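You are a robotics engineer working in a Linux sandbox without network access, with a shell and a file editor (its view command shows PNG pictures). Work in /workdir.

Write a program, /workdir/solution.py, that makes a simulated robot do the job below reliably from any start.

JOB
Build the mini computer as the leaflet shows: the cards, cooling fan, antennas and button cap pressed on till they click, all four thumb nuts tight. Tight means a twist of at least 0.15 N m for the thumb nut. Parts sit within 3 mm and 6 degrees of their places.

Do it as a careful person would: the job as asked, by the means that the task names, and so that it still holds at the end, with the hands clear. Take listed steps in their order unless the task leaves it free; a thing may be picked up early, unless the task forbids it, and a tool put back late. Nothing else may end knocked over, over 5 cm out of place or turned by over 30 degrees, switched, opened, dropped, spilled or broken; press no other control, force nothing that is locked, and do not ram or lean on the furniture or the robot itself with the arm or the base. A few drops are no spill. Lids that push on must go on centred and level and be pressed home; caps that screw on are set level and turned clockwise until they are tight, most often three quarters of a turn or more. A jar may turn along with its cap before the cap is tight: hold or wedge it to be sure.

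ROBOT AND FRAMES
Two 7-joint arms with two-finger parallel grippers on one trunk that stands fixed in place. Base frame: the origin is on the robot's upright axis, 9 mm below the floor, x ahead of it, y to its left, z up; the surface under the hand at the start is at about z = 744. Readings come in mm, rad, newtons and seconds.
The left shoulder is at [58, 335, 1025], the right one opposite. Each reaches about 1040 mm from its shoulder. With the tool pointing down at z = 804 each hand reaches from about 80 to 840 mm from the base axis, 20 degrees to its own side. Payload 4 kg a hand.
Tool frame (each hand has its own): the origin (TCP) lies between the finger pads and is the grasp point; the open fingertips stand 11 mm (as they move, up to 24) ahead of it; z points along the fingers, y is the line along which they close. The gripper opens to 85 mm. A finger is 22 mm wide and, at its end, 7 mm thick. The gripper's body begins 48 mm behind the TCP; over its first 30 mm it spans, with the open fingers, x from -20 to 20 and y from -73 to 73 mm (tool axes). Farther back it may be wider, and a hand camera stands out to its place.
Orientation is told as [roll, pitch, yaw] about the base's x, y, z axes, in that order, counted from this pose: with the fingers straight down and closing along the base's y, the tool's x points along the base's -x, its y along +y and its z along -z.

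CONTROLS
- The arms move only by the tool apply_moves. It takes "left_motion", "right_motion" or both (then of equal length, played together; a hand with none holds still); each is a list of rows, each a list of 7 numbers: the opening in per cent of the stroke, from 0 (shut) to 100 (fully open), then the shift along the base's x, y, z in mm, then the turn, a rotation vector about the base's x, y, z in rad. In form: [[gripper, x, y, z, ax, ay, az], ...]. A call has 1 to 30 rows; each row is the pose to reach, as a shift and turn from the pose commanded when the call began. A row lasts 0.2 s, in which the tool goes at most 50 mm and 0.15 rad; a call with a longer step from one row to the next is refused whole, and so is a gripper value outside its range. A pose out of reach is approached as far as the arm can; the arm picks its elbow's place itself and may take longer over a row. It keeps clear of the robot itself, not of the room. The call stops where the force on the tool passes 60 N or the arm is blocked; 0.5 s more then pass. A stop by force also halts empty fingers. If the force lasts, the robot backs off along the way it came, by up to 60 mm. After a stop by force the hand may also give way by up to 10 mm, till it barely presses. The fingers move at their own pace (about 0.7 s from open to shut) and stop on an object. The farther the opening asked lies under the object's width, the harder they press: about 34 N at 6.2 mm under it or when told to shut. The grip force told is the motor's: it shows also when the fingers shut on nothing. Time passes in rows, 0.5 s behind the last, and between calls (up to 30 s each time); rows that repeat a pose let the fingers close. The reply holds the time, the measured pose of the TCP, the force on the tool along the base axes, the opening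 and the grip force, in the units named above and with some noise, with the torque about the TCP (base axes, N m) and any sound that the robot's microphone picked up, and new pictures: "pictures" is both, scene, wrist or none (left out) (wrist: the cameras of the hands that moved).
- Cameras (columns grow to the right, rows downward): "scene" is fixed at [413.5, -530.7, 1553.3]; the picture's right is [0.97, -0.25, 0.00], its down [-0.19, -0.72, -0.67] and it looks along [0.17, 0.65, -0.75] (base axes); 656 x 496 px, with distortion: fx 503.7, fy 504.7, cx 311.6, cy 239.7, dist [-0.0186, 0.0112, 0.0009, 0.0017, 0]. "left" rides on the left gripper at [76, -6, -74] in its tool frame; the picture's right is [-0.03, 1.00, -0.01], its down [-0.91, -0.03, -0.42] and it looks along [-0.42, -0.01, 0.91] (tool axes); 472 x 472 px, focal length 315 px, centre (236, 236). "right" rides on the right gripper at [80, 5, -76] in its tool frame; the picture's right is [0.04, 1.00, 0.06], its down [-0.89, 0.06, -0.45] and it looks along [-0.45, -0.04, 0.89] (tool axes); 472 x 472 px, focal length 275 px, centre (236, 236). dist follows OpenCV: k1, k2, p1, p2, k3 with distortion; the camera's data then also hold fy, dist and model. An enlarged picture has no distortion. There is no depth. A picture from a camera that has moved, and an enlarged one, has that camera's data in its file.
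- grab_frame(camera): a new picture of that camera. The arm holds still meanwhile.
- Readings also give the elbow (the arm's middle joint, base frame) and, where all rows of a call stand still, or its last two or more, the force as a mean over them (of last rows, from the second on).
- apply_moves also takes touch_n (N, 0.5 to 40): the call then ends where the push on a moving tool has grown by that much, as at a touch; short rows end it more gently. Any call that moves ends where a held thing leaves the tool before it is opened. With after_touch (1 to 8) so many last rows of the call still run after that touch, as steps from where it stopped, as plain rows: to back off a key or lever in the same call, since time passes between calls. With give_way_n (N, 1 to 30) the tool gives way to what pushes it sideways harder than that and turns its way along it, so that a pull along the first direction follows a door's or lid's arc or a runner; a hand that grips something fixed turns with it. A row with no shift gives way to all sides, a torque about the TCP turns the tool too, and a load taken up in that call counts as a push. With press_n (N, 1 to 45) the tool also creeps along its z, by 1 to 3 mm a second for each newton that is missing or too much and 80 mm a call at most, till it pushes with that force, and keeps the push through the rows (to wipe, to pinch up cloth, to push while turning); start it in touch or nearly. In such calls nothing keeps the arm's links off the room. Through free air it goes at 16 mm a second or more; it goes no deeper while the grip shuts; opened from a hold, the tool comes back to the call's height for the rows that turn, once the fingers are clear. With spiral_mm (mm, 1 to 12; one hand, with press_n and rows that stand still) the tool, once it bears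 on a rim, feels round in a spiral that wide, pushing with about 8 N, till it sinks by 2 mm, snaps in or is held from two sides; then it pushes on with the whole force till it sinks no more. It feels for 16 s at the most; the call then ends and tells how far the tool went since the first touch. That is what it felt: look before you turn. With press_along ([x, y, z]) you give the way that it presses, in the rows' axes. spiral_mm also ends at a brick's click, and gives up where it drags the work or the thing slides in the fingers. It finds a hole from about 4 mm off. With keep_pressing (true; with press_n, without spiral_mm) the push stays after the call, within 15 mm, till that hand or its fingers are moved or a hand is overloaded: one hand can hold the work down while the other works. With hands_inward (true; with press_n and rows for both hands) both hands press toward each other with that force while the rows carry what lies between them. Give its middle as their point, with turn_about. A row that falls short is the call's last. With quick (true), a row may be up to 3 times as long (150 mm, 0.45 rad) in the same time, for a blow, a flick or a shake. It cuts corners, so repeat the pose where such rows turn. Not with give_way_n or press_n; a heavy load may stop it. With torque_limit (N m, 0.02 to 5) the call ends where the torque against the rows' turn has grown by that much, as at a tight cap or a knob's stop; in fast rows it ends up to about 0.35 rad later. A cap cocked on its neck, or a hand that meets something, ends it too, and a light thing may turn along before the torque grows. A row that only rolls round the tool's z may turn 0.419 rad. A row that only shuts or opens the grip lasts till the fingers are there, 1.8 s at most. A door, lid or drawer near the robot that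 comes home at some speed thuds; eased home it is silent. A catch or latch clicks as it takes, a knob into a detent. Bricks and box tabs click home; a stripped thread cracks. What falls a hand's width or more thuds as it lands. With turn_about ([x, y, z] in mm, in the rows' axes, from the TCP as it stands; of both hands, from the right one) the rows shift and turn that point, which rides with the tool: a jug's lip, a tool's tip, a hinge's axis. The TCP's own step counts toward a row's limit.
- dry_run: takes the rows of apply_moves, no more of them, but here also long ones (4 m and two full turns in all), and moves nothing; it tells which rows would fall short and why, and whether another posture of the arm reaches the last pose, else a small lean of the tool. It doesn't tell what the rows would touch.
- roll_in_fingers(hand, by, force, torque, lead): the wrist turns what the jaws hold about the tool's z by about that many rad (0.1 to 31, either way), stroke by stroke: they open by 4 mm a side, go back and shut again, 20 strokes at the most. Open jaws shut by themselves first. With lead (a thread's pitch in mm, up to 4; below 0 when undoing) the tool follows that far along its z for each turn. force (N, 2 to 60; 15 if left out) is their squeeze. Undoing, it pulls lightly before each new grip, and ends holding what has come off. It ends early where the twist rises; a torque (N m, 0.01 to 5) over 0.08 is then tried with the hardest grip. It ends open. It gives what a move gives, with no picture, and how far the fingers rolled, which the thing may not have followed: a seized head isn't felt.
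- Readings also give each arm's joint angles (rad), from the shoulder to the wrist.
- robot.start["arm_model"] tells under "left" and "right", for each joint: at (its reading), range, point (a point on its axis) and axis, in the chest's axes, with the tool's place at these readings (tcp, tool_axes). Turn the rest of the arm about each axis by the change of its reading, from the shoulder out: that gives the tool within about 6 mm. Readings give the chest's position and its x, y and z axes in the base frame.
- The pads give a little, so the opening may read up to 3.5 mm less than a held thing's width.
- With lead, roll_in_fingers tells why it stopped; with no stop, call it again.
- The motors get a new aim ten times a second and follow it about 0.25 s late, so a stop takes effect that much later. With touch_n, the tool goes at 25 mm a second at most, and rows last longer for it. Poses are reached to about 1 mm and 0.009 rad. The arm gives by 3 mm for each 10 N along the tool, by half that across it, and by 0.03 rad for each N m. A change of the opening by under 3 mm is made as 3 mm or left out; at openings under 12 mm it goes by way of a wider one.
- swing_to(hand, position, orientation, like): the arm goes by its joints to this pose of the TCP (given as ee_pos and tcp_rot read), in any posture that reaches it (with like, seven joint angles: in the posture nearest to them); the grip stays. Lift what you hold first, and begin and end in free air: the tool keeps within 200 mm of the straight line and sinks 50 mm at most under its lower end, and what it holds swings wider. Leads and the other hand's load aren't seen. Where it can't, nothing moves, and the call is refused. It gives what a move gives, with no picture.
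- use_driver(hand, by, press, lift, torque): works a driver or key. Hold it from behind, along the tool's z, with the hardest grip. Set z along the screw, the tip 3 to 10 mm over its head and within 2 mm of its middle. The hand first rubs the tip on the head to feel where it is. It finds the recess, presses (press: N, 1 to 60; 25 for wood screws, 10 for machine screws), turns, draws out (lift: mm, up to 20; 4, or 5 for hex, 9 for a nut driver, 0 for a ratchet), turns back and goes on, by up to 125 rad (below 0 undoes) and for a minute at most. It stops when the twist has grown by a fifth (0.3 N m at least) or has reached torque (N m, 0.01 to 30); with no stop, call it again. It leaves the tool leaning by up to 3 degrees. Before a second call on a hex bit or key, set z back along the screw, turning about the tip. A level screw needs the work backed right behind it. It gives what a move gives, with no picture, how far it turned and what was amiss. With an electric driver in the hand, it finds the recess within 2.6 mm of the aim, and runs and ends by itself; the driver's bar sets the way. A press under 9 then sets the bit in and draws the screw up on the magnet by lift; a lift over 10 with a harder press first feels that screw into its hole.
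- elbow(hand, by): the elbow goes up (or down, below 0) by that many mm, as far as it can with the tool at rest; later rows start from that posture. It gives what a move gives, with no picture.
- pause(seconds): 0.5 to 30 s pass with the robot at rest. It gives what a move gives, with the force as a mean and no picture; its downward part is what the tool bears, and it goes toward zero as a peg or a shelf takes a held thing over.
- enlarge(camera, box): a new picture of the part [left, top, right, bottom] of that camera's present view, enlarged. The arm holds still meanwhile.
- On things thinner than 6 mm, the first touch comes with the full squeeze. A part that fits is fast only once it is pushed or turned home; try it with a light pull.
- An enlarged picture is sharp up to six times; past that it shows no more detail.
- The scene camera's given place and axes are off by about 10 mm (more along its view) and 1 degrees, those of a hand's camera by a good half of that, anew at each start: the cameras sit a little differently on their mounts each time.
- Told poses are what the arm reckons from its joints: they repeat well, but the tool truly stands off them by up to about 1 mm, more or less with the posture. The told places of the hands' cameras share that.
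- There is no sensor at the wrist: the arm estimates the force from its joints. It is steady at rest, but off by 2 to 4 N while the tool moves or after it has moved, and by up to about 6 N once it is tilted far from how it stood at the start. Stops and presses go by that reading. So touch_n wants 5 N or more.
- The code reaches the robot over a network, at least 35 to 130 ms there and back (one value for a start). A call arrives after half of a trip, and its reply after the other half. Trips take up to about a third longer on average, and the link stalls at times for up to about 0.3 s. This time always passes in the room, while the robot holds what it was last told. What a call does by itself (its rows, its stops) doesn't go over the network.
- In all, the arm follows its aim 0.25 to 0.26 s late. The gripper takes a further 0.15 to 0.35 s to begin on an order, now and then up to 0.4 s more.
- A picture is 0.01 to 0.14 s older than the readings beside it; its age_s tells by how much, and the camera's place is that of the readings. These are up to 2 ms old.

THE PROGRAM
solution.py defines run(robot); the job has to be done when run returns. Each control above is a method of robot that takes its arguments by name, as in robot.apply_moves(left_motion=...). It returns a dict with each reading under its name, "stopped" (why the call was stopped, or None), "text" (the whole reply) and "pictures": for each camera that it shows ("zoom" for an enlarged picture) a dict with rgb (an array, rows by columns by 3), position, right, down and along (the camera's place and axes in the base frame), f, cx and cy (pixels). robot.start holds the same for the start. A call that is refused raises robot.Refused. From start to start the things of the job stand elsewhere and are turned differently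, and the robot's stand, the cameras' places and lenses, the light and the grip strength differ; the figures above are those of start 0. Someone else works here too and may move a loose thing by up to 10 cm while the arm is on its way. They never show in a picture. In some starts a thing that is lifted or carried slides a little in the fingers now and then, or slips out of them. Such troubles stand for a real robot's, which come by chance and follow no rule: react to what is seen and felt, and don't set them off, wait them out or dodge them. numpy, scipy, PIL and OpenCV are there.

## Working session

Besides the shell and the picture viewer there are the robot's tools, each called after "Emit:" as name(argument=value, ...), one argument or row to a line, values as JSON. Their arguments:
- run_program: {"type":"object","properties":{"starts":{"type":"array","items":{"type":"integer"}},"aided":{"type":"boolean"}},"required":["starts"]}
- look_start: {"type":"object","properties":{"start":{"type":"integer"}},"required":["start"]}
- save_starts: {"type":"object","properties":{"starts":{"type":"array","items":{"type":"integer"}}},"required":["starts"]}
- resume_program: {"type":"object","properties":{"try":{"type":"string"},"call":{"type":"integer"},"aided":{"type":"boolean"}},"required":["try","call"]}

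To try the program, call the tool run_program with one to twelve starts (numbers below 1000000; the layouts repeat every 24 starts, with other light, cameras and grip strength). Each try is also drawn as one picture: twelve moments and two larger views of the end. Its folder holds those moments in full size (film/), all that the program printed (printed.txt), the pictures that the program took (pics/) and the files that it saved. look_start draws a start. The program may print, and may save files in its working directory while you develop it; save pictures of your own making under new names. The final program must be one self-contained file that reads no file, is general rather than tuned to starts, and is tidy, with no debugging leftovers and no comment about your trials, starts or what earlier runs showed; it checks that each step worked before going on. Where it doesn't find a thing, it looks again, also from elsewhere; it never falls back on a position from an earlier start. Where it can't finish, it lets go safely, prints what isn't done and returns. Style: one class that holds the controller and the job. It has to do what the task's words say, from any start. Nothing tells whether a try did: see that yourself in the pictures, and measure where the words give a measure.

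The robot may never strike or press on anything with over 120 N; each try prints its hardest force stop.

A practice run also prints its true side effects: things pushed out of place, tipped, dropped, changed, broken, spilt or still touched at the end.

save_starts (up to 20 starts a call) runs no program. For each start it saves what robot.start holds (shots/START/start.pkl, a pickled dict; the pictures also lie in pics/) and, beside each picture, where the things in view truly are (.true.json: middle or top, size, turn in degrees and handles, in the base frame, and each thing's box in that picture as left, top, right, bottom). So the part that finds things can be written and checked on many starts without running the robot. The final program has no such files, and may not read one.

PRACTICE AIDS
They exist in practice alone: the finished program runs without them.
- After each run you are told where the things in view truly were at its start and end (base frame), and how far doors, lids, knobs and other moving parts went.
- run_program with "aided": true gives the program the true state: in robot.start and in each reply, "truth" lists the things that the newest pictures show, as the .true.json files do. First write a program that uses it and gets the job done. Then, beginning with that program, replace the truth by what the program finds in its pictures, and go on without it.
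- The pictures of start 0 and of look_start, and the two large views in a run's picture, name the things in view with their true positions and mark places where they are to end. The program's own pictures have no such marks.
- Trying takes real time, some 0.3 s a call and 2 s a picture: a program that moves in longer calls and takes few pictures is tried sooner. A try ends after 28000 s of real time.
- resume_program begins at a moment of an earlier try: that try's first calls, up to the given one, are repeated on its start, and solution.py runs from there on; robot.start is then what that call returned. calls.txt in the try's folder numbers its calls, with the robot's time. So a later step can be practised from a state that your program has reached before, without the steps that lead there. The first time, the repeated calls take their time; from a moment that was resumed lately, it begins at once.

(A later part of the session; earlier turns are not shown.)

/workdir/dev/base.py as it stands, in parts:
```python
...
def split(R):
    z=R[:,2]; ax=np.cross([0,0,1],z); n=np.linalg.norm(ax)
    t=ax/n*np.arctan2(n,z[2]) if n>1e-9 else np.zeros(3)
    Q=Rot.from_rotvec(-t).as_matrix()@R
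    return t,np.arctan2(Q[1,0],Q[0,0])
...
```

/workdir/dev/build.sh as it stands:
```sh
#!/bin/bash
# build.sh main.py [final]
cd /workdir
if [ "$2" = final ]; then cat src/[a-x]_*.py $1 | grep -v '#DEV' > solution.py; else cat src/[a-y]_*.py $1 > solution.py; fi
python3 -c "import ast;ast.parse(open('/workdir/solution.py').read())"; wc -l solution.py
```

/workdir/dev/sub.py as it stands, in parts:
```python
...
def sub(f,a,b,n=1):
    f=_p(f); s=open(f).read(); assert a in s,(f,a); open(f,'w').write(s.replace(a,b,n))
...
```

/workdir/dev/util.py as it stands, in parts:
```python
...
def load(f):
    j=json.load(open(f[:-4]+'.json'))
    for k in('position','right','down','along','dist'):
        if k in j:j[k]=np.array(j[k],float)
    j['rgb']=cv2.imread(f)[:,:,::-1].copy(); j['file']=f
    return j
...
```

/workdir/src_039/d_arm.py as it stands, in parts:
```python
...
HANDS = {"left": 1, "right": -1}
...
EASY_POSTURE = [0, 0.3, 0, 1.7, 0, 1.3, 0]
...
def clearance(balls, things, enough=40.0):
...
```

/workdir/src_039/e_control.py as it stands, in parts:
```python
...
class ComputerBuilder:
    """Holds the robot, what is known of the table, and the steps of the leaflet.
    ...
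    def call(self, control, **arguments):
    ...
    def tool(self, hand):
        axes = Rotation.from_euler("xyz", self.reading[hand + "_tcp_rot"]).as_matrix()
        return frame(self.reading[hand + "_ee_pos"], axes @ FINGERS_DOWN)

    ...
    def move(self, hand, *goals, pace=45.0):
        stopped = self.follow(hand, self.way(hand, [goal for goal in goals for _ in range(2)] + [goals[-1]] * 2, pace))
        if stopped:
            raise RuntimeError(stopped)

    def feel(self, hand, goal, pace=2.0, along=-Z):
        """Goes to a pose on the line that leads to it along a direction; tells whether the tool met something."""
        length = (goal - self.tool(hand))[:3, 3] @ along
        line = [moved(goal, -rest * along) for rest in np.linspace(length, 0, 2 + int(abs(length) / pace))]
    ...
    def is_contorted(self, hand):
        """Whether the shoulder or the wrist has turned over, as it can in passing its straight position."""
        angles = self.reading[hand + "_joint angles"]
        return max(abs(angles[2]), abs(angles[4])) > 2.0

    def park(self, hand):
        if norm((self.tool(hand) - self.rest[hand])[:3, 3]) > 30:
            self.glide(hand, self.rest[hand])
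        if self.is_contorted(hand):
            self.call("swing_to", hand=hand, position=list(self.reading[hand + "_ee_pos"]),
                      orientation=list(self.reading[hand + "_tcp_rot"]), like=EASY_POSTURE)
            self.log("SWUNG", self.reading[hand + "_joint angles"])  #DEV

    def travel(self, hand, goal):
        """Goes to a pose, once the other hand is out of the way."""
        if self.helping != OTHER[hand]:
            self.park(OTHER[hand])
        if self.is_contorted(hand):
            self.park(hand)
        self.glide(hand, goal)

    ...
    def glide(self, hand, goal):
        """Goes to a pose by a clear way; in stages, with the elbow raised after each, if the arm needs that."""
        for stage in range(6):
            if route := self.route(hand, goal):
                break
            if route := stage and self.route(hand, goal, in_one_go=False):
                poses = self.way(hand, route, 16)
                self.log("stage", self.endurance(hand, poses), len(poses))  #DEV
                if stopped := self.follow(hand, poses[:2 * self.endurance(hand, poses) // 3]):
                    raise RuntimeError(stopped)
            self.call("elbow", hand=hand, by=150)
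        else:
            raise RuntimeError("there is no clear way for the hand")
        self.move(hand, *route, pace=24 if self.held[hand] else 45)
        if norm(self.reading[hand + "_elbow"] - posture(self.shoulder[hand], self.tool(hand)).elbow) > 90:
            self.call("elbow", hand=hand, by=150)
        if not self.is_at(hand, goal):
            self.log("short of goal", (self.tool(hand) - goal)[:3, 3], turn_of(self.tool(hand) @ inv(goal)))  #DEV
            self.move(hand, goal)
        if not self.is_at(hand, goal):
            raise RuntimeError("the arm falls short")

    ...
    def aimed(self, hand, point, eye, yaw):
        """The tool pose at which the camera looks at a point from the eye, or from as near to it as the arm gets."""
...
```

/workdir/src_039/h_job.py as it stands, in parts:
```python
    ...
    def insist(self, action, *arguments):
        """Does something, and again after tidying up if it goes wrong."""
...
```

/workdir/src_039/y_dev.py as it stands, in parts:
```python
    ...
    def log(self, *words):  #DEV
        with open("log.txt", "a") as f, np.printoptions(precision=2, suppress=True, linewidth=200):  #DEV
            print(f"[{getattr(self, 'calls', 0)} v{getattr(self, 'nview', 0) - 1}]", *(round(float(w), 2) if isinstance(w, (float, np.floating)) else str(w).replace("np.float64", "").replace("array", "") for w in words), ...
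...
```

Emit:
run_program(
  starts=[615],
  aided=true,
)

```text
start 615: the program ran to its end; ended at 14 s after 8 calls; force stops 0; side effects: none; picture: runs/041_start615/film.png
truly, at the start (base frame, mm): base plate middle [533.0, -148.0, 781.0], turned -21.0 degrees; main board middle [834.0, 131.0, 752.0], turned 75.0 degrees; processor middle [579.0, -451.0, 760.0], turned 75.0 degrees; heat sink middle [515.0, 348.0, 755.0], turned -46.0 degrees; top plate middle [540.0, 99.0, 751.0], turned 12.0 degrees; spacer middle [772.0, -236.0, 764.0], turned 151.0 degrees; spacer middle [701.0, -135.0, 764.0], turned 173.0 degrees; spacer middle [763.0, -600.0, 764.0], turned -24.0 degrees; spacer middle [452.0, -308.0, 764.0], turned 134.0 degrees; memory stick middle [691.0, -306.0, 765.0], turned -104.0 degrees; memory stick middle [682.0, -341.0, 765.0], turned -104.0 degrees; storage card middle [674.0, -376.0, 765.0], turned -104.0 degrees; network card middle [609.0, -323.0, 765.0], turned -104.0 degrees; cooling fan middle [694.0, -616.0, 748.0], turned -131.0 degrees; thumb nut middle [758.0, 20.0, 748.0], turned -75.0 degrees; thumb nut middle [441.0, -362.0, 748.0], turned -23.0 degrees
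truly, at the end (base frame, mm): base plate middle [533.0, -148.0, 781.0], turned -21.0 degrees; main board middle [834.0, 131.0, 752.0], turned 75.0 degrees; processor middle [579.0, -451.0, 760.0], turned 75.0 degrees; heat sink middle [515.0, 348.0, 755.0], turned -46.0 degrees; top plate middle [540.0, 99.0, 751.0], turned 12.0 degrees; spacer middle [772.0, -236.0, 764.0], turned 151.0 degrees; spacer middle [701.0, -135.0, 764.0], turned 173.0 degrees; spacer middle [763.0, -600.0, 764.0], turned -24.0 degrees; spacer middle [452.0, -308.0, 764.0], turned 134.0 degrees; memory stick middle [691.0, -306.0, 765.0], turned -104.0 degrees; memory stick middle [682.0, -341.0, 765.0], turned -104.0 degrees; storage card middle [674.0, -376.0, 765.0], turned -104.0 degrees; network card middle [609.0, -323.0, 765.0], turned -104.0 degrees; cooling fan middle [694.0, -616.0, 748.0], turned -131.0 degrees; thumb nut middle [758.0, 20.0, 748.0], turned -75.0 degrees; thumb nut middle [441.0, -362.0, 748.0], turned -23.0 degrees
there is no clear way for the hand
left [0.148, 0.089, 0.168, 1.787, -0.016, 1.264, 0.024] [99.1, 330.0, 1444.1]
right [2.117, -0.201, 1.993, 1.574, 0.183, 1.485, 3.011] [113.0, -389.1, 1437.9]
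```

Emit:
save_starts(
  starts=[1000,1001,1002,1003,1004,1005,1006,1007,1008,1009,1010,1011,1012,1013,1014,1015,1016,1017,1018,1019],
)

```text
shots/1000: start.pkl, pics/000_scene.true.json, pics/000_right.true.json, pics/000_left.true.json
shots/1001: start.pkl, pics/000_scene.true.json, pics/000_right.true.json, pics/000_left.true.json
shots/1002: start.pkl, pics/000_scene.true.json, pics/000_right.true.json, pics/000_left.true.json
shots/1003: start.pkl, pics/000_scene.true.json, pics/000_right.true.json, pics/000_left.true.json
shots/1004: start.pkl, pics/000_scene.true.json, pics/000_right.true.json, pics/000_left.true.json
shots/1005: start.pkl, pics/000_scene.true.json, pics/000_right.true.json, pics/000_left.true.json
shots/1006: start.pkl, pics/000_scene.true.json, pics/000_right.true.json, pics/000_left.true.json
shots/1007: start.pkl, pics/000_scene.true.json, pics/000_right.true.json, pics/000_left.true.json
shots/1008: start.pkl, pics/000_scene.true.json, pics/000_right.true.json, pics/000_left.true.json
shots/1009: start.pkl, pics/000_scene.true.json, pics/000_right.true.json, pics/000_left.true.json
shots/1010: start.pkl, pics/000_scene.true.json, pics/000_right.true.json, pics/000_left.true.json
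shots/1011: start.pkl, pics/000_scene.true.json, pics/000_right.true.json, pics/000_left.true.json
shots/1012: start.pkl, pics/000_scene.true.json, pics/000_right.true.json, pics/000_left.true.json
shots/1013: start.pkl, pics/000_scene.true.json, pics/000_right.true.json, pics/000_left.true.json
shots/1014: start.pkl, pics/000_scene.true.json, pics/000_right.true.json, pics/000_left.true.json
shots/1015: start.pkl, pics/000_scene.true.json, pics/000_right.true.json, pics/000_left.true.json
shots/1016: start.pkl, pics/000_scene.true.json, pics/000_right.true.json, pics/000_left.true.json
shots/1017: start.pkl, pics/000_scene.true.json, pics/000_right.true.json, pics/000_left.true.json
shots/1018: start.pkl, pics/000_scene.true.json, pics/000_right.true.json, pics/000_left.true.json
shots/1019: start.pkl, pics/000_scene.true.json, pics/000_right.true.json, pics/000_left.true.json
```

Emit:
save_starts(
  starts=[1020,1021,1022,1023,1024,1025,1026,1027,1028,1029,1030,1031,1032,1033,1034,1035,1036,1037,1038,1039],
)

```text
shots/1020: start.pkl, pics/000_scene.true.json, pics/000_right.true.json, pics/000_left.true.json
shots/1021: start.pkl, pics/000_scene.true.json, pics/000_right.true.json, pics/000_left.true.json
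shots/1022: start.pkl, pics/000_scene.true.json, pics/000_right.true.json, pics/000_left.true.json
shots/1023: start.pkl, pics/000_scene.true.json, pics/000_right.true.json, pics/000_left.true.json
shots/1024: start.pkl, pics/000_scene.true.json, pics/000_right.true.json, pics/000_left.true.json
shots/1025: start.pkl, pics/000_scene.true.json, pics/000_right.true.json, pics/000_left.true.json
shots/1026: start.pkl, pics/000_scene.true.json, pics/000_right.true.json, pics/000_left.true.json
shots/1027: start.pkl, pics/000_scene.true.json, pics/000_right.true.json, pics/000_left.true.json
shots/1028: start.pkl, pics/000_scene.true.json, pics/000_right.true.json, pics/000_left.true.json
shots/1029: start.pkl, pics/000_scene.true.json, pics/000_right.true.json, pics/000_left.true.json
shots/1030: start.pkl, pics/000_scene.true.json, pics/000_right.true.json, pics/000_left.true.json
shots/1031: start.pkl, pics/000_scene.true.json, pics/000_right.true.json, pics/000_left.true.json
shots/1032: start.pkl, pics/000_scene.true.json, pics/000_right.true.json, pics/000_left.true.json
shots/1033: start.pkl, pics/000_scene.true.json, pics/000_right.true.json, pics/000_left.true.json
shots/1034: start.pkl, pics/000_scene.true.json, pics/000_right.true.json, pics/000_left.true.json
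shots/1035: start.pkl, pics/000_scene.true.json, pics/000_right.true.json, pics/000_left.true.json
shots/1036: start.pkl, pics/000_scene.true.json, pics/000_right.true.json, pics/000_left.true.json
shots/1037: start.pkl, pics/000_scene.true.json, pics/000_right.true.json, pics/000_left.true.json
shots/1038: start.pkl, pics/000_scene.true.json, pics/000_right.true.json, pics/000_left.true.json
shots/1039: start.pkl, pics/000_scene.true.json, pics/000_right.true.json, pics/000_left.true.json
```

Emit:
save_starts(
  starts=[1040,1041,1042,1043,1044,1045,1046,1047,1048,1049,1050,1051,1052,1053,1054,1055,1056,1057,1058,1059],
)

```text
shots/1040: start.pkl, pics/000_scene.true.json, pics/000_right.true.json, pics/000_left.true.json
shots/1041: start.pkl, pics/000_scene.true.json, pics/000_right.true.json, pics/000_left.true.json
shots/1042: start.pkl, pics/000_scene.true.json, pics/000_right.true.json, pics/000_left.true.json
shots/1043: start.pkl, pics/000_scene.true.json, pics/000_right.true.json, pics/000_left.true.json
shots/1044: start.pkl, pics/000_scene.true.json, pics/000_right.true.json, pics/000_left.true.json
shots/1045: start.pkl, pics/000_scene.true.json, pics/000_right.true.json, pics/000_left.true.json
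shots/1046: start.pkl, pics/000_scene.true.json, pics/000_right.true.json, pics/000_left.true.json
shots/1047: start.pkl, pics/000_scene.true.json, pics/000_right.true.json, pics/000_left.true.json
shots/1048: start.pkl, pics/000_scene.true.json, pics/000_right.true.json, pics/000_left.true.json
shots/1049: start.pkl, pics/000_scene.true.json, pics/000_right.true.json, pics/000_left.true.json
shots/1050: start.pkl, pics/000_scene.true.json, pics/000_right.true.json, pics/000_left.true.json
shots/1051: start.pkl, pics/000_scene.true.json, pics/000_right.true.json, pics/000_left.true.json
shots/1052: start.pkl, pics/000_scene.true.json, pics/000_right.true.json, pics/000_left.true.json
shots/1053: start.pkl, pics/000_scene.true.json, pics/000_right.true.json, pics/000_left.true.json
shots/1054: start.pkl, pics/000_scene.true.json, pics/000_right.true.json, pics/000_left.true.json
shots/1055: start.pkl, pics/000_scene.true.json, pics/000_right.true.json, pics/000_left.true.json
shots/1056: start.pkl, pics/000_scene.true.json, pics/000_right.true.json, pics/000_left.true.json
shots/1057: start.pkl, pics/000_scene.true.json, pics/000_right.true.json, pics/000_left.true.json
shots/1058: start.pkl, pics/000_scene.true.json, pics/000_right.true.json, pics/000_left.true.json
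shots/1059: start.pkl, pics/000_scene.true.json, pics/000_right.true.json, pics/000_left.true.json
```

Emit:
save_starts(
  starts=[1060,1061,1062,1063,1064,1065,1066,1067,1068,1069,1070,1071,1072,1073,1074,1075,1076,1077,1078,1079],
)

```text
shots/1060: start.pkl, pics/000_scene.true.json, pics/000_right.true.json, pics/000_left.true.json
shots/1061: start.pkl, pics/000_scene.true.json, pics/000_right.true.json, pics/000_left.true.json
shots/1062: start.pkl, pics/000_scene.true.json, pics/000_right.true.json, pics/000_left.true.json
shots/1063: start.pkl, pics/000_scene.true.json, pics/000_right.true.json, pics/000_left.true.json
shots/1064: start.pkl, pics/000_scene.true.json, pics/000_right.true.json, pics/000_left.true.json
shots/1065: start.pkl, pics/000_scene.true.json, pics/000_right.true.json, pics/000_left.true.json
shots/1066: start.pkl, pics/000_scene.true.json, pics/000_right.true.json, pics/000_left.true.json
shots/1067: start.pkl, pics/000_scene.true.json, pics/000_right.true.json, pics/000_left.true.json
shots/1068: start.pkl, pics/000_scene.true.json, pics/000_right.true.json, pics/000_left.true.json
shots/1069: start.pkl, pics/000_scene.true.json, pics/000_right.true.json, pics/000_left.true.json
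shots/1070: start.pkl, pics/000_scene.true.json, pics/000_right.true.json, pics/000_left.true.json
shots/1071: start.pkl, pics/000_scene.true.json, pics/000_right.true.json, pics/000_left.true.json
shots/1072: start.pkl, pics/000_scene.true.json, pics/000_right.true.json, pics/000_left.true.json
shots/1073: start.pkl, pics/000_scene.true.json, pics/000_right.true.json, pics/000_left.true.json
shots/1074: start.pkl, pics/000_scene.true.json, pics/000_right.true.json, pics/000_left.true.json
shots/1075: start.pkl, pics/000_scene.true.json, pics/000_right.true.json, pics/000_left.true.json
shots/1076: start.pkl, pics/000_scene.true.json, pics/000_right.true.json, pics/000_left.true.json
shots/1077: start.pkl, pics/000_scene.true.json, pics/000_right.true.json, pics/000_left.true.json
shots/1078: start.pkl, pics/000_scene.true.json, pics/000_right.true.json, pics/000_left.true.json
shots/1079: start.pkl, pics/000_scene.true.json, pics/000_right.true.json, pics/000_left.true.json
```

```bash
cd /workdir; cat > dev/t_q.py <<'E'
import pickle,glob,numpy as np
P={'left':[],'right':[]}
for f in sorted(glob.glob('/workdir/shots/*/start.pkl'),key=lambda f:int(f.split('/')[-2])):
    s=pickle.load(open(f,'rb'));o=[]
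    for h in('left','right'):
        q=s[h+'_joint angles'];P[h].append(s[h+'_ee_pos'])
        if abs(q[0])>1 or q[1]<0.1 or abs(q[2])>1.55 or abs(q[4])>1: o.append(f"{h} {np.round(q,1)} {np.round(s[h+'_ee_pos'])}")
    if o: print(f.split('/')[-2],*o)
for h in P: print(h,np.min(P[h],0),np.max(P[h],0),len(P[h]))
E
python3 dev/t_q.py; cat src/h_job.py
```

```text
25 right [-1.   0.6 -1.6  1.6  0.6  1.6  2.5] [ 424. -340. 1066.]
48 left [ 2.3 -0.8  1.4  1.6  0.8  1.7  2.3] [ 455.  298. 1078.]
615 right [ 2.  -0.6  1.4  1.6  0.6  1.7  2.5] [ 423. -342. 1103.]
left [374.6  13.3 978.9] [ 541.6  359.6 1106.6] 140
right [ 305.9 -631.8  978.8] [ 570.9  -94.6 1107.4] 140

    # ------------------------------------------------------------ the steps of the leaflet

    def built(self, *kinds):
        """The part of the computer so far that is of the first of these kinds."""
        return next(part for kind in kinds for part in self.all(kind) if part.seat)

    def seats(self, step, on=None):
        on = on or self.built(step.on)
        poses = likenesses(on.kind, on.pose) if step is LEAFLET[0] else [on.pose]
        return [seat for pose in poses
                for seat in likenesses(step.kind, pose @ frame(step.place * self.scale, turn(step.yaw * Z)))]

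    def suits(self, grasp, step):
        return grasp.tries > 0 and any(self.effort_at(seat, grasp, step.entry) < np.inf for seat in self.seats(step))

    def best_seat(self, hand, step):
        grasp, seats, now = self.held[hand], self.seats(step), self.carried(hand, self.tool(hand)).pose
        costs = [self.effort_at(seat, grasp, step.entry - 8) + 0.05 * norm(turn_of(seat @ inv(now))) for seat in seats]
        if min(costs) == np.inf:
            raise RuntimeError(f"the {step.kind} lies badly in the fingers")
        return seats[np.argmin(costs)]

    def topmost_plate(self):
        return self.built(*reversed(PLATES))

    def lookout(self, hand, seat, mark):
        """A pose near the seat from which the camera sees the mark and the topmost plate, past what the hand holds."""
        grasp, balls, plate = self.held[hand], self.balls(hand), self.topmost_plate()
        over = moved(seat @ inv(grasp.in_hand), (self.table_z + 100 - seat[2, 3]) * Z)
        points, best = corners(posed(grasp.part, seat)), (np.inf, pulled_in(self.shoulder[hand], moved(over, 80 * Z)))
        ring = [turn(angle * Z) @ X * (20 + radius(grasp.part)) * far for angle in turns(8) for far in (1, 1.5)]
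        for up, aside in product((0, 70), [0 * X, *ring]):
            tool = pulled_in(self.shoulder[hand], moved(over, up * Z + aside))
            if self.reaches(hand, tool):
                view, things = self.imagined(hand, tool), [*self.things, self.carried(hand, tool)]
                cost = sum(weight * doubt(view, seen, [other for other in things if other.pose is not seen.pose], points)
                           for weight, seen in ((1, mark), (0.3, plate))) * (1 + norm(up * Z + aside) / 300)
                if cost < best[0] and self.room(hand, tool, balls) > 10:
                    best = (cost, tool)
        self.log("lookout", best[0], (best[1] - over)[:3, 3])  #DEV
        return best[1]

    def check_work(self, hand):
        """Makes sure where the computer stands, if enough of it is in the hand's view."""
        view, plate = self.picture(hand), self.topmost_plate()
        self.log("doubt", doubt(view, plate, self.beside(plate), corners(plate)))  #DEV
        if doubt(view, plate, self.beside(plate), corners(plate)) < 0.8 and not self.locate([view], plate, 12):
            if self.helping or not self.locate(self.look_round(middle(plate)), plate, 130):
                raise RuntimeError("the computer can't be made out")
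            raise RuntimeError("the computer isn't where it was")

    def sight_seat(self, hand, step):
        """Measures the seat, and the hold, from close by."""
        on = self.built(step.on)
        kind = "posts" if step.on == "base plate" and step is not LEAFLET[0] else on.kind
        seat = self.best_seat(hand, step)
        self.travel(hand, self.lookout(hand, seat, thing(kind, on.pose, on.scale)))
        self.check_hold(hand)
        self.check_work(hand)
        if kind in ("posts", "heat sink"):
            view = self.picture(hand, seat[:3, 3] + step.entry * Z, radius(self.held[hand].part) + 15)
            others = [*self.beside(on), self.carried(hand, view.tool)]
            seen = fit([view], thing(kind, on.pose, on.scale), (1, 1, 0, 0, 0, 0.01 * (step.kind in FOLDS)), 1.8, others)
            self.log("mark", kind, (seen.pose - on.pose)[:2, 3], turn_of(seen.pose @ inv(on.pose))[2] * 57.3, seen.quality, len(seen.edge.found))  #DEV
            if seen.quality > 0.5:
                on.pose = seen.pose
        return self.best_seat(hand, step)

    def press_till_click(self, hand, clicks):
        for force in (22, 35, 41, 45):
            if self.clicks > clicks or self.press(hand, force, give_way_n=2):
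                break
            self.log("press", force, self.tool(hand)[:3, 3], self.reading[hand + "_force"])  #DEV
        return self.clicks > clicks

    def feel_home(self, hand, tool, step):
        """Lowers the tool to the pose that seats the part, feeling round where it catches; tells whether the part is in."""
        clicks, entry, last = self.clicks, step.entry * self.scale, not self.held[hand].tries
        if not self.feel(hand, moved(tool, (entry + 4) * Z), 3):
            self.feel(hand, moved(tool, -3 * Z), 2 + entry / 50)
        self.log("touch", (self.tool(hand) - tool)[:3, 3], self.reading[hand + "_force"])  #DEV
        for again in (False, True):
            if not self.is_holding(self.held[hand]):  # it may well have dropped into its seat, which the cameras will tell
                return step.fixing != "click"
            if self.clicks == clicks and (again or (self.tool(hand) - tool)[2, 3] > np.clip(entry - 3, 2, 3)):
                self.press(hand, 10, spiral_mm=4.5 if last else 2.5)
                self.log("spiral", (self.tool(hand) - tool)[:3, 3], self.reading[hand + "_force"])  #DEV
            height = (self.tool(hand) - tool)[2, 3]
            is_in = height < max(entry - 10, np.clip(entry - 1.5, 2, 4.5)) or self.clicks > clicks
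            if step.fixing != "click" or not (is_in or last):
                return is_in
            if self.press_till_click(hand, clicks):
                return True
            if not again and -2 < height < 2.7 and (self.tool(hand) - tool)[2, 3] < height - SLIDING:
                return True  # the part rests on its catch, which is stiffer than the grip
        return False

    def insert(self, hand, step):
        """Puts the part in the hand on its seat and lets go of it there."""
        grasp, seat, clicks = self.held[hand], self.sight_seat(hand, step), self.clicks
        part, tool = grasp.part, seat @ inv(grasp.in_hand)
        self.travel(hand, moved(tool, (step.entry * self.scale + 12) * Z))
        grasp.tries -= 1
        is_in = self.feel_home(hand, tool, step)
        self.ease(hand)  # a part that was cocked may click only now
        if not is_in and self.clicks == clicks:
            raise RuntimeError(f"the {part.kind} doesn't go into its seat")
        if step is LEAFLET[0]:  # the board settles which end of the base plate is which
            self.built(step.on).pose = seat @ frame(-step.place * self.scale)
        part.seat, part.grasp, part.clicks_before = step, grasp, clicks
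        self.let_go(hand, moved(seat, -step.short * self.scale * (step.fixing != "thread") * Z))
        part.fixed = step.fixing == "click" and self.clicks > clicks

    def fingertips_on(self, hand, point, axes):
        """Sets the shut fingers on a point from above."""
        self.grip(hand, 0)
        tool = touching(point, axes)
        self.travel(hand, moved(tool, 14 * Z))
        if not self.feel(hand, moved(tool, -14 * Z)):
            raise RuntimeError("the fingertips found nothing to press on")
        self.log("fingertips", (self.tool(hand) - tool)[:3, 3], self.reading[hand + "_force"])  #DEV

    def look_at_seat(self, part):
        """How a part that has been put on its seat really lies.  If it isn't there at all, it counts as lost."""
        hand = part.grasp.hand
        views = self.close_ups(hand, part, part.pose @ inv(part.grasp.in_hand))
        if part.kind not in PLATES:
            self.check_work(hand)
        seen = measure(views, part, self.beside(part))
        seen.proud = (middle(seen) - middle(part))[2]
        self.log("seated", part.kind, middle(seen) - middle(part), slant(seen) * 57.3, seen.score, seen.quality, *measure.info)  #DEV
        if merit(seen) < 0.12 or norm((middle(seen) - middle(part))[:2]) > 6:
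            self.lose(part)
            raise RuntimeError(f"the {part.kind} isn't on its seat")
        return seen

    def nudge(self, part, reach):
        """With the fingertips, presses and rocks a part till it clicks, or rubs it lightly so that it sinks off a rim."""
        hand, clicks, clicking = part.grasp.hand, self.clicks, part.seat.fixing == "click"
        self.fingertips_on(hand, spot(part, crown(part.shape) * Z), (part.pose @ inv(part.grasp.in_hand))[:3, :3])
        here = self.tool(hand)
        circle = [here, *(moved(here, turn(k * PI / 4 * Z) @ X * reach) for k in range(10)), here, here]
        if not clicking:
            self.follow(hand, [moved(pose, -1.2 * Z) for pose in circle])
        elif not self.press_till_click(hand, clicks):
            self.press(hand, 41, [moved(pose, (self.tool(hand) - here)[2, 3] * Z) for pose in circle])
        self.log("rubbed", (self.tool(hand) - here)[:3, 3], self.reading[hand + "_force"])  #DEV
        self.rise(hand, 70, 20)
        part.fixed = clicking and self.clicks > clicks

    def secure(self, part):
        """Makes sure that a part is down on its seat.  One that stays high or never clicks is to be taken off again."""
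        seen, clicking = self.look_at_seat(part), part.seat.fixing == "click"
        for reach in (1.8, 3.0) if part.seat.fixing else ():
            if seen.proud < 7 and not part.fixed and (clicking or seen.proud > 0.9):
                self.nudge(part, reach)
                seen = seen if part.fixed else self.look_at_seat(part)
        if part.fixed:
            return
        if seen.proud > 3 or (clicking and self.clicks == part.clicks_before):
            part.seat, part.pose = None, seen.pose
        if not part.seat or (clicking and seen.proud > 0.8):
            raise RuntimeError(f"the {part.kind} doesn't go home")

    def bracings(self, base, point):
        """Ways for one hand to turn a nut at that point while the other holds the top plate down, well clear of it."""
        shut = hand_balls(0)
        for hand, helper in OTHER.items():
            upright = tool_pose(point, heading(self.shoulder[hand] - point))
            turning = self.arm_balls(hand, upright, TURNING_HAND)
            places = spot(base, BRACING_POINTS) if self.reaches(hand, moved(upright, 50 * Z)) else ()
            for place, tilt, side, yaw in product(places, (0.8, 0.62, 0.45), (0, 0.7, -0.7, 1.4), (0, 1.5, -1.5)):
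                away = heading(self.shoulder[helper] - place) - HANDS[helper] * side
                tool = touching(place, tool_pose(place, away + yaw, turn(away * Z) @ Y * tilt)[:3, :3])
                if self.reaches(helper, moved(tool, 20 * Z), 1.3) and self.room(helper, moved(tool, 10 * Z), shut) > 8:
                    cost = 10 * tilt + 4 * abs(side) - min(gap_between(self.arm_balls(helper, tool, shut), turning), 50)
                    if cost < 0:
                        yield Record(hand=hand, point=place, axes=tool[:3, :3], cost=cost)

    def tighten(self, nut):
        """Turns a nut down its post until it is tight, while the other hand keeps the computer from turning along."""
        grasps = {grasp.hand: grasp for grasp in reversed(self.grasps(nut, holds(nut, (0,))))}
        ways = sorted((way for way in self.bracings(self.built("base plate"), middle(nut)) if way.hand in grasps), key=cost_of)
        if not ways:
            raise RuntimeError("there is no room for both hands at the thumb nut")
        bracing = ways[2 * self.attempt % len(ways)]
        grasp, hand = grasps[bracing.hand], bracing.hand
        self.log("brace", hand, -bracing.cost, bracing.point, yaw_and_lean(frame(axes=bracing.axes)))  #DEV
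        self.fingertips_on(OTHER[hand], bracing.point, bracing.axes)
        self.press(OTHER[hand], 14, keep_pressing=True)
        self.helping = OTHER[hand]
        self.reach_round(grasp)
        for depth in np.minimum(2.3 * np.arange(1, 8), nut.seat.short * self.scale):
            reply = self.call("roll_in_fingers", hand=hand, by=20.0, lead=1.0, torque=TIGHT)
            self.log("rolled", (self.tool(hand) @ grasp.in_hand - nut.pose)[:3, 3], self.reading[OTHER[hand] + "_force"])  #DEV
            self.opening[hand] = self.width(hand)
            if reply["stopped"]:
                break
            crept = (self.tool(hand) @ grasp.in_hand - nut.pose)[2, 3] + depth  # the fingers work their way up the nut
            if crept > 2:
                self.feel(hand, moved(self.tool(hand), -crept * Z))
                self.log("lowered", crept, (self.tool(hand) @ grasp.in_hand - nut.pose)[:3, 3])  #DEV
        self.rise(hand, 60)
        self.dismiss_helper()
        nut.grasp, nut.pose[2, 3] = grasp, self.seats(nut.seat)[0][2, 3] - nut.seat.short * self.scale
        seen = self.look_at_seat(nut)
        if seen.proud > 3:
            nut.pose = seen.pose
        if seen.proud > 3 or not any(word in (reply["stopped"] or "") for word in ("torque asked", "too hard")):
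            raise RuntimeError("the thumb nut doesn't get tight")

    def dismiss_helper(self):
        """Takes one of two hands that have worked together away from the other."""
        hand = OTHER[self.helping] if self.held[self.helping] else self.helping
        self.helping = OTHER[hand]
        self.move(hand, self.tool(hand) @ frame(-40 * Z), pace=12)
        self.park(hand)
        self.helping = None

    def is_workable(self, base, spare):
        """Whether the hands can tighten a nut on each post of the base plate, with some way to spare."""
        points = spot(base, [(*post, 85) for post in POSTS])
        sweep = np.array([(*point + up * Z, 108) for point in points for up in (95, 165)])
        return (clearance(sweep, self.all("leaflet") + self.all("walls")) > spare
                and all(any(self.reaches(hand, tool_pose(point + (spare, 0, 63), PI)) for hand in HANDS) for point in points)
                and all(any(way.cost < -0.85 * spare for way in self.bracings(base, point)) for point in points))

    def place_base(self):
        """The leaflet's first step: the base plate, moved if its posts are out of reach or it doesn't lie flat."""
        for base in self.all("base plate"):
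            if base.seat and self.is_workable(base, 12):
                return
            base.seat = None
        if self.holder():
            self.put_aside(self.holder())
        base = self.loose("base plate")[0]
        flat = frame((*base.pose[:2, 3], self.table_z), turn(heading(base.pose[:3, 0]) * Z))
        if apart(base, posed(base, flat)) < 3.5 and self.is_workable(base, 20):
            base.pose = flat
        else:
            goals = (pose for poses in self.free_spots(base, flat[:3, :3], flat[:3, 3], 12, 20) for pose in poses
                     if self.is_workable(posed(base, pose), 28))
            plan = next(filter(None, (self.plan(base, [goal]) for goal in goals)), None)
            if not plan:
                raise RuntimeError("there is no room for the base plate within reach")
            self.log("base move", (plan.goal - base.pose)[:3, 3], turn_of(plan.goal @ inv(base.pose)), plan.hand, plan.cost)  #DEV
            self.take(plan)
            self.set_down(plan.hand, plan.goal)
        views, base.seat = self.look_round(middle(base), count=2), True
        if not self.locate(views, base, 130):
            self.lose(base)
            raise RuntimeError("the base plate isn't where it was")

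    def holder(self):
        return next((hand for hand in HANDS if self.held[hand]), None)

    def choose(self, step):
        """The grasp that gets a part for the step to its seat, or else into the other hand, or else to lie better."""
        parts = self.loose(step.kind)
        plans = [plan for plan in (self.plan(part, self.seats(step), step.entry) for part in parts) if plan]
        if plans:
            return min(plans, key=cost_of)
        for part in sorted(parts, key=lambda part: len(part.balked)):
            ways = [*holds(part, steps(1.2, 0.15)), *pinches(part)] if len(part.balked) < 5 else []
            grasps, near = self.grasps(part, ways), self.clearing(part)
            self.log("grasps", len(grasps))  #DEV
            for grasp in np.roll(grasps, -7 * (self.attempt // 3)):
                if self.meeting(grasp, step, near):
                    return grasp
            if place := self.resting_place(grasps, near):
                return place.grasp
        try:
            self.rake(parts[0])
        finally:
            self.lose(parts[0])
        raise RuntimeError(f"neither hand can take the {step.kind}")

    def fetch(self, step):
        """Gets a part for the step into a hand, in a hold that suits its seat.  Returns that hand."""
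        for _ in range(10):
            hand = self.holder()
            if not hand:
                grasp = self.choose(step)
                self.log("plan", grasp.hand, grasp.tries, grasp.cost, grasp.part.pose[:3, 3], *yaw_and_lean(grasp.part.pose @ inv(grasp.in_hand)), grasp.width)  #DEV
                self.take(grasp)
            elif self.suits(self.held[hand], step):
                return hand
            elif taking := self.meeting(self.held[hand], step, self.clearing(None)):
                self.hand_over(taking)
            else:
                self.put_aside(hand)
        raise RuntimeError(f"no hand gets the {step.kind} to its seat")

    def carry_out(self, step):
        if sum(bool(part.seat) for part in self.things) < 2:
            self.place_base()
        if not any(part.seat is step for part in self.things):
            self.insert(self.fetch(step), step)
        part = next(part for part in self.things if part.seat is step)
        if step.fixing == "thread":
            self.snapshot("tighten")  #DEV
            self.tighten(part)
        elif not part.fixed:
            self.secure(part)
        part.fixed = True

    def to_do(self):
        return [step for step in LEAFLET if not any(part.seat is step and part.fixed for part in self.things)]

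    def recover(self):
        """Notes what has slipped out of the hands and brings them into free air."""
        for hand, grasp in self.held.items():
            if grasp and not self.is_holding(grasp):
                self.lose(self.carried(hand, self.tool(hand)))
                self.held[hand] = None
        for hand in HANDS:
            by = max(self.table_z + 170 - self.tool(hand)[2, 3], 45 * bool(self.helping))
            if hand != self.helping and by > 10:
                self.rise(hand, by)
        if self.helping:
            self.dismiss_helper()

    def insist(self, action, *arguments):
        """Does something, and again after tidying up if it goes wrong."""
        for self.attempt in range(ATTEMPTS):
            try:
                if self.attempt:
                    self.recover()
                    self.snapshot("again")  #DEV
                return action(*arguments)
            except RuntimeError as trouble:
                self.log("TROUBLE", trouble)  #DEV
                print(f"Setback: {trouble}.")
        raise RuntimeError(f"{ATTEMPTS} attempts have failed")

    def build(self):
        try:
            self.insist(self.survey)
            for _ in range(2 * len(LEAFLET)):
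                for step in self.to_do()[:1]:
                    self.done = [s is step for s in LEAFLET].index(True); self.snapshot(step.kind)  #DEV
                    self.insist(self.carry_out, step)
        except RuntimeError as trouble:
            print(f"Stopped: {trouble}.")
        undone = ", ".join(step.kind for step in self.to_do())
        print(f"Not done: {undone}." if undone else "The computer is built.")
        try:
            self.insist(self.withdraw)
        except RuntimeError:
            print("The hands stay where they are.")

    def withdraw(self):
        """Sets down what the hands still hold and takes them clear of the work."""
        self.recover()
        if self.holder():
            self.put_aside(self.holder())
        for hand in HANDS:
            self.park(hand)
```

```bash
cd /workdir/dev; cat > e.py <<'E'
from sub import *
sub('e_control','''        if self.is_contorted(hand):
            self.call("swing_to", hand=hand, position=list(self.reading[hand + "_ee_pos"]),
                      orientation=list(self.reading[hand + "_tcp_rot"]), like=EASY_POSTURE)
            self.log("SWUNG", self.reading[hand + "_joint angles"])  #DEV
''','''        if self.is_contorted(hand):
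            self.unwind(hand)
''')
sub('e_control','''    def park(self, hand):
''','''    def unwind(self, hand):
        """Swings the arm into its easy posture; the tool comes back to where it is."""
        self.call("swing_to", hand=hand, position=list(self.reading[hand + "_ee_pos"]),
                  orientation=list(self.reading[hand + "_tcp_rot"]), like=EASY_POSTURE)
        self.log("SWUNG", self.reading[hand + "_joint angles"])  #DEV

    def is_in_free_air(self, hand):
        point = self.tool(hand)[:3, 3]
        return not self.helping and min(point[2] - self.table_z, clearance(np.array([(*point, 0)]), self.things, 300)) > 220

    def park(self, hand):
''')
sub('e_control','''                    raise RuntimeError(stopped)
            self.call("elbow", hand=hand, by=150)
''','''                    raise RuntimeError(stopped)
            elif stage == 2 and self.is_in_free_air(hand):
                self.unwind(hand)
            self.call("elbow", hand=hand, by=150)
''')
sub('e_control','''in stages, with the elbow raised after each, if the arm needs that."""''','''in stages, with a change of posture after each, if the arm needs that."""''')
E
cat sub.py; python3 e.py; cat > m_start.py <<'E'

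def run(robot):
    b=ComputerBuilder(robot)
    def go():
        for h,e,p in (("right",(490,-130),(470,-90)),("right",(690,-380),(770,-430)),("left",(490,130),(470,110)),("left",(690,120),(790,110)),("left",(500,400),(480,440))):
            b.travel(h, b.aimed(h, np.r_[p, b.table_z], np.r_[e, b.table_z + 430], 0))
    b.insist(go)
    for h in HANDS: print(h,b.reading[h+'_joint angles'],b.reading[h+'_elbow'])
E
cd ..; dev/build.sh dev/m_start.py
```

```text
def _p(f): return '/workdir/src/'+f+('' if f.endswith('.py') else '.py')
def sub(f,a,b,n=1):
    f=_p(f); s=open(f).read(); assert a in s,(f,a); open(f,'w').write(s.replace(a,b,n))
def swap(f,start,end,new):
    f=_p(f); s=open(f).read(); a=s.index(start); b=s.index(end,a+1) if end else len(s); open(f,'w').write(s[:a]+new+s[b:])
2098 solution.py
```

Emit:
run_program(
  starts=[615,48,25],
  aided=true,
)

```text
start 615: the program ran to its end; ended at 62 s after 16 calls; force stops 0; side effects: none; picture: runs/046_start615/film.png
truly, at the start (base frame, mm): base plate middle [533.0, -148.0, 781.0], turned -21.0 degrees; main board middle [834.0, 131.0, 752.0], turned 75.0 degrees; processor middle [579.0, -451.0, 760.0], turned 75.0 degrees; heat sink middle [515.0, 348.0, 755.0], turned -46.0 degrees; top plate middle [540.0, 99.0, 751.0], turned 12.0 degrees; spacer middle [772.0, -236.0, 764.0], turned 151.0 degrees; spacer middle [701.0, -135.0, 764.0], turned 173.0 degrees; spacer middle [763.0, -600.0, 764.0], turned -24.0 degrees; spacer middle [452.0, -308.0, 764.0], turned 134.0 degrees; memory stick middle [691.0, -306.0, 765.0], turned -104.0 degrees; memory stick middle [682.0, -341.0, 765.0], turned -104.0 degrees; storage card middle [674.0, -376.0, 765.0], turned -104.0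 degrees; network card middle [609.0, -323.0, 765.0], turned -104.0 degrees; cooling fan middle [694.0, -616.0, 748.0], turned -131.0 degrees; thumb nut middle [758.0, 20.0, 748.0], turned -75.0 degrees; thumb nut middle [441.0, -362.0, 748.0], turned -23.0 degrees
truly, at the end (base frame, mm): base plate middle [533.0, -148.0, 781.0], turned -21.0 degrees; main board middle [834.0, 131.0, 752.0], turned 75.0 degrees; processor middle [579.0, -451.0, 760.0], turned 75.0 degrees; heat sink middle [515.0, 348.0, 755.0], turned -46.0 degrees; top plate middle [540.0, 99.0, 751.0], turned 12.0 degrees; spacer middle [772.0, -236.0, 764.0], turned 151.0 degrees; spacer middle [701.0, -135.0, 764.0], turned 173.0 degrees; spacer middle [763.0, -600.0, 764.0], turned -24.0 degrees; spacer middle [452.0, -308.0, 764.0], turned 134.0 degrees; memory stick middle [691.0, -306.0, 765.0], turned -104.0 degrees; memory stick middle [682.0, -341.0, 765.0], turned -104.0 degrees; storage card middle [674.0, -376.0, 765.0], turned -104.0 degrees; cooling fan middle [694.0, -616.0, 748.0], turned -131.0 degrees; thumb nut middle [758.0, 20.0, 748.0], turned -75.0 degrees; thumb nut middle [441.0, -362.0, 748.0], turned -23.0 degrees; thumb nut middle [446.0, -446.0, 748.0], turned -176.0 degrees
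left [0.195, 0.017, 0.279, 1.78, 0.131, 1.11, -0.178] [69.9, 334.0, 1445.1]
right [-0.384, 0.162, 0.346, 1.709, -0.059, 1.279, 0.244] [122.9, -361.0, 1440.1]

start 48: the program ran to its end; ended at 35 s after 10 calls; force stops 0; side effects: none; picture: runs/046_start48/film.png
truly, at the start (base frame, mm): base plate middle [429.0, 185.0, 784.0], turned -151.0 degrees; main board middle [664.0, 364.0, 754.0], turned -76.0 degrees; processor middle [683.0, -127.0, 762.0], turned 105.0 degrees; heat sink middle [591.0, 548.0, 757.0], turned -105.0 degrees; top plate middle [440.0, 385.0, 753.0], turned 13.0 degrees; spacer middle [668.0, -169.0, 775.0], turned -129.0 degrees; spacer middle [535.0, 23.0, 767.0], turned 59.0 degrees; spacer middle [643.0, 151.0, 767.0], turned 85.0 degrees; spacer middle [438.0, 33.0, 767.0], turned -153.0 degrees; memory stick middle [735.0, 52.0, 767.0], turned -82.0 degrees; memory stick middle [740.0, 16.0, 767.0], turned -82.0 degrees; storage card middle [745.0, -21.0, 767.0], turned -82.0 degrees; network card middle [665.0, 6.0, 767.0], turned 98.0 degrees; cooling fan middle [567.0, 640.0, 750.0], turned -114.0 degrees; thumb nut middle [547.0, -122.0, 750.0], turned 27.0 degrees; thumb nut middle [462.0, -3.0, 750.0], turned 106.0 degrees
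truly, at the end (base frame, mm): base plate middle [429.0, 185.0, 784.0], turned -151.0 degrees; main board middle [664.0, 364.0, 754.0], turned -76.0 degrees; processor middle [683.0, -127.0, 762.0], turned 105.0 degrees; heat sink middle [591.0, 548.0, 757.0], turned -105.0 degrees; top plate middle [440.0, 385.0, 753.0], turned 13.0 degrees; spacer middle [668.0, -169.0, 775.0], turned -129.0 degrees; spacer middle [535.0, 23.0, 767.0], turned 59.0 degrees; spacer middle [643.0, 151.0, 767.0], turned 85.0 degrees; spacer middle [438.0, 33.0, 767.0], turned -153.0 degrees; memory stick middle [735.0, 52.0, 767.0], turned -82.0 degrees; memory stick middle [740.0, 16.0, 767.0], turned -82.0 degrees; storage card middle [745.0, -21.0, 767.0], turned -82.0 degrees; network card middle [665.0, 6.0, 767.0], turned 98.0 degrees; cooling fan middle [567.0, 640.0, 750.0], turned -114.0 degrees; thumb nut middle [547.0, -122.0, 750.0], turned 27.0 degrees; thumb nut middle [462.0, -3.0, 750.0], turned 106.0 degrees
left [-0.033, 0.026, 0.003, 1.765, 0.192, 1.171, -0.26] [71.1, 335.9, 1445.2]
right [-0.511, 0.161, 0.188, 1.707, -0.028, 1.274, 0.208] [117.3, -368.1, 1440.2]

start 25: the program ran to its end; ended at 25 s after 8 calls; force stops 0; side effects: none; picture: runs/046_start25/film.png
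truly, at the start (base frame, mm): base plate middle [578.0, -164.0, 768.0], turned 83.0 degrees; main board middle [521.0, 57.0, 739.0], turned -116.0 degrees; processor middle [634.0, -494.0, 747.0], turned 75.0 degrees; heat sink middle [1015.0, 65.0, 742.0], turned 107.0 degrees; top plate middle [746.0, 51.0, 738.0], turned -71.0 degrees; spacer middle [492.0, -542.0, 751.0], turned 97.0 degrees; spacer middle [567.0, -538.0, 751.0], turned 152.0 degrees; spacer middle [494.0, -353.0, 751.0], turned -178.0 degrees; spacer middle [744.0, -252.0, 751.0], turned 138.0 degrees; memory stick middle [702.0, -332.0, 752.0], turned -87.0 degrees; memory stick middle [704.0, -367.0, 752.0], turned -87.0 degrees; storage card middle [706.0, -402.0, 752.0], turned -87.0 degrees; network card middle [631.0, -370.0, 752.0], turned -87.0 degrees; cooling fan middle [788.0, 248.0, 735.0], turned -102.0 degrees; thumb nut middle [705.0, -237.0, 735.0], turned -4.0 degrees; thumb nut middle [794.0, -593.0, 735.0], turned 11.0 degrees
truly, at the end (base frame, mm): base plate middle [578.0, -164.0, 768.0], turned 83.0 degrees; main board middle [521.0, 57.0, 739.0], turned -116.0 degrees; processor middle [634.0, -494.0, 747.0], turned 75.0 degrees; heat sink middle [1015.0, 65.0, 742.0], turned 107.0 degrees; top plate middle [746.0, 51.0, 738.0], turned -71.0 degrees; spacer middle [492.0, -542.0, 751.0], turned 97.0 degrees; spacer middle [567.0, -538.0, 751.0], turned 152.0 degrees; spacer middle [494.0, -353.0, 751.0], turned -178.0 degrees; spacer middle [744.0, -252.0, 751.0], turned 138.0 degrees; memory stick middle [702.0, -332.0, 752.0], turned -87.0 degrees; memory stick middle [704.0, -367.0, 752.0], turned -87.0 degrees; storage card middle [706.0, -402.0, 752.0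], turned -87.0 degrees; network card middle [631.0, -370.0, 752.0], turned -87.0 degrees; cooling fan middle [788.0, 248.0, 735.0], turned -102.0 degrees; thumb nut middle [705.0, -237.0, 735.0], turned -4.0 degrees; thumb nut middle [794.0, -593.0, 735.0], turned 11.0 degrees
left [0.309, 0.019, 0.401, 1.773, 0.138, 1.168, -0.175] [72.1, 332.2, 1445.0]
right [-1.11, 0.197, -0.525, 1.688, 0.101, 1.279, 0.066] [90.0, -404.1, 1438.0]
```

```bash
cd /workdir; for s in 615 48; do sed -E 's/ F \[.* q / q /' runs/*2_start$s/trace.txt | cut -c1-230 | head -24; done; cat runs/039_start621/printed.txt runs/039_start604/printed.txt| cut -c1-150; cat src/g_handle.py | grep -n "def "
```

```text
Setback: the base plate has slipped out.
Setback: the base plate has slipped out.
Setback: the base plate has slipped out.
Setback: the base plate has slipped out.
Setback: the base plate has slipped out.
Setback: the base plate has slipped out.
Setback: the base plate has slipped out.
Setback: the top plate isn't where it was.
The computer is built.
Setback: the antenna doesn't go into its seat.
Setback: the antenna doesn't go into its seat.
Setback: the antenna doesn't go into its seat.
Setback: the antenna doesn't go into its seat.
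The computer is built.
4:    def effort(self, hand, tool, opening, part, approach=30):
14:    def effort_at(self, goal, grasp, entry=0):
18:    def grasps(self, part, ways):
31:    def plan(self, part, goals, entry=0):
43:    def clearing(self, part):
49:    def free_spots(self, part, axes, near, gap, pitch):
61:    def lies_awkwardly(self, part, pose):
66:    def resting_place(self, grasps, near):
85:    def meeting(self, grasp, step, near):
113:    def rise(self, hand, by, pace=12):
118:    def close_ups(self, hand, part, tool):
132:    def examine(self, grasp):
147:    def reach_round(self, grasp):
158:    def take(self, grasp):
178:    def check_hold(self, hand):
199:    def release(self, hand):
210:    def let_go(self, hand, pose):
217:    def set_down(self, hand, goal):
224:    def put_aside(self, hand):
231:    def hand_over(self, taking):
247:    def rake(self, part):sed: can't read runs/*2_start615/trace.txt: No such file or directory
sed: can't read runs/*2_start48/trace.txt: No such file or directory
```

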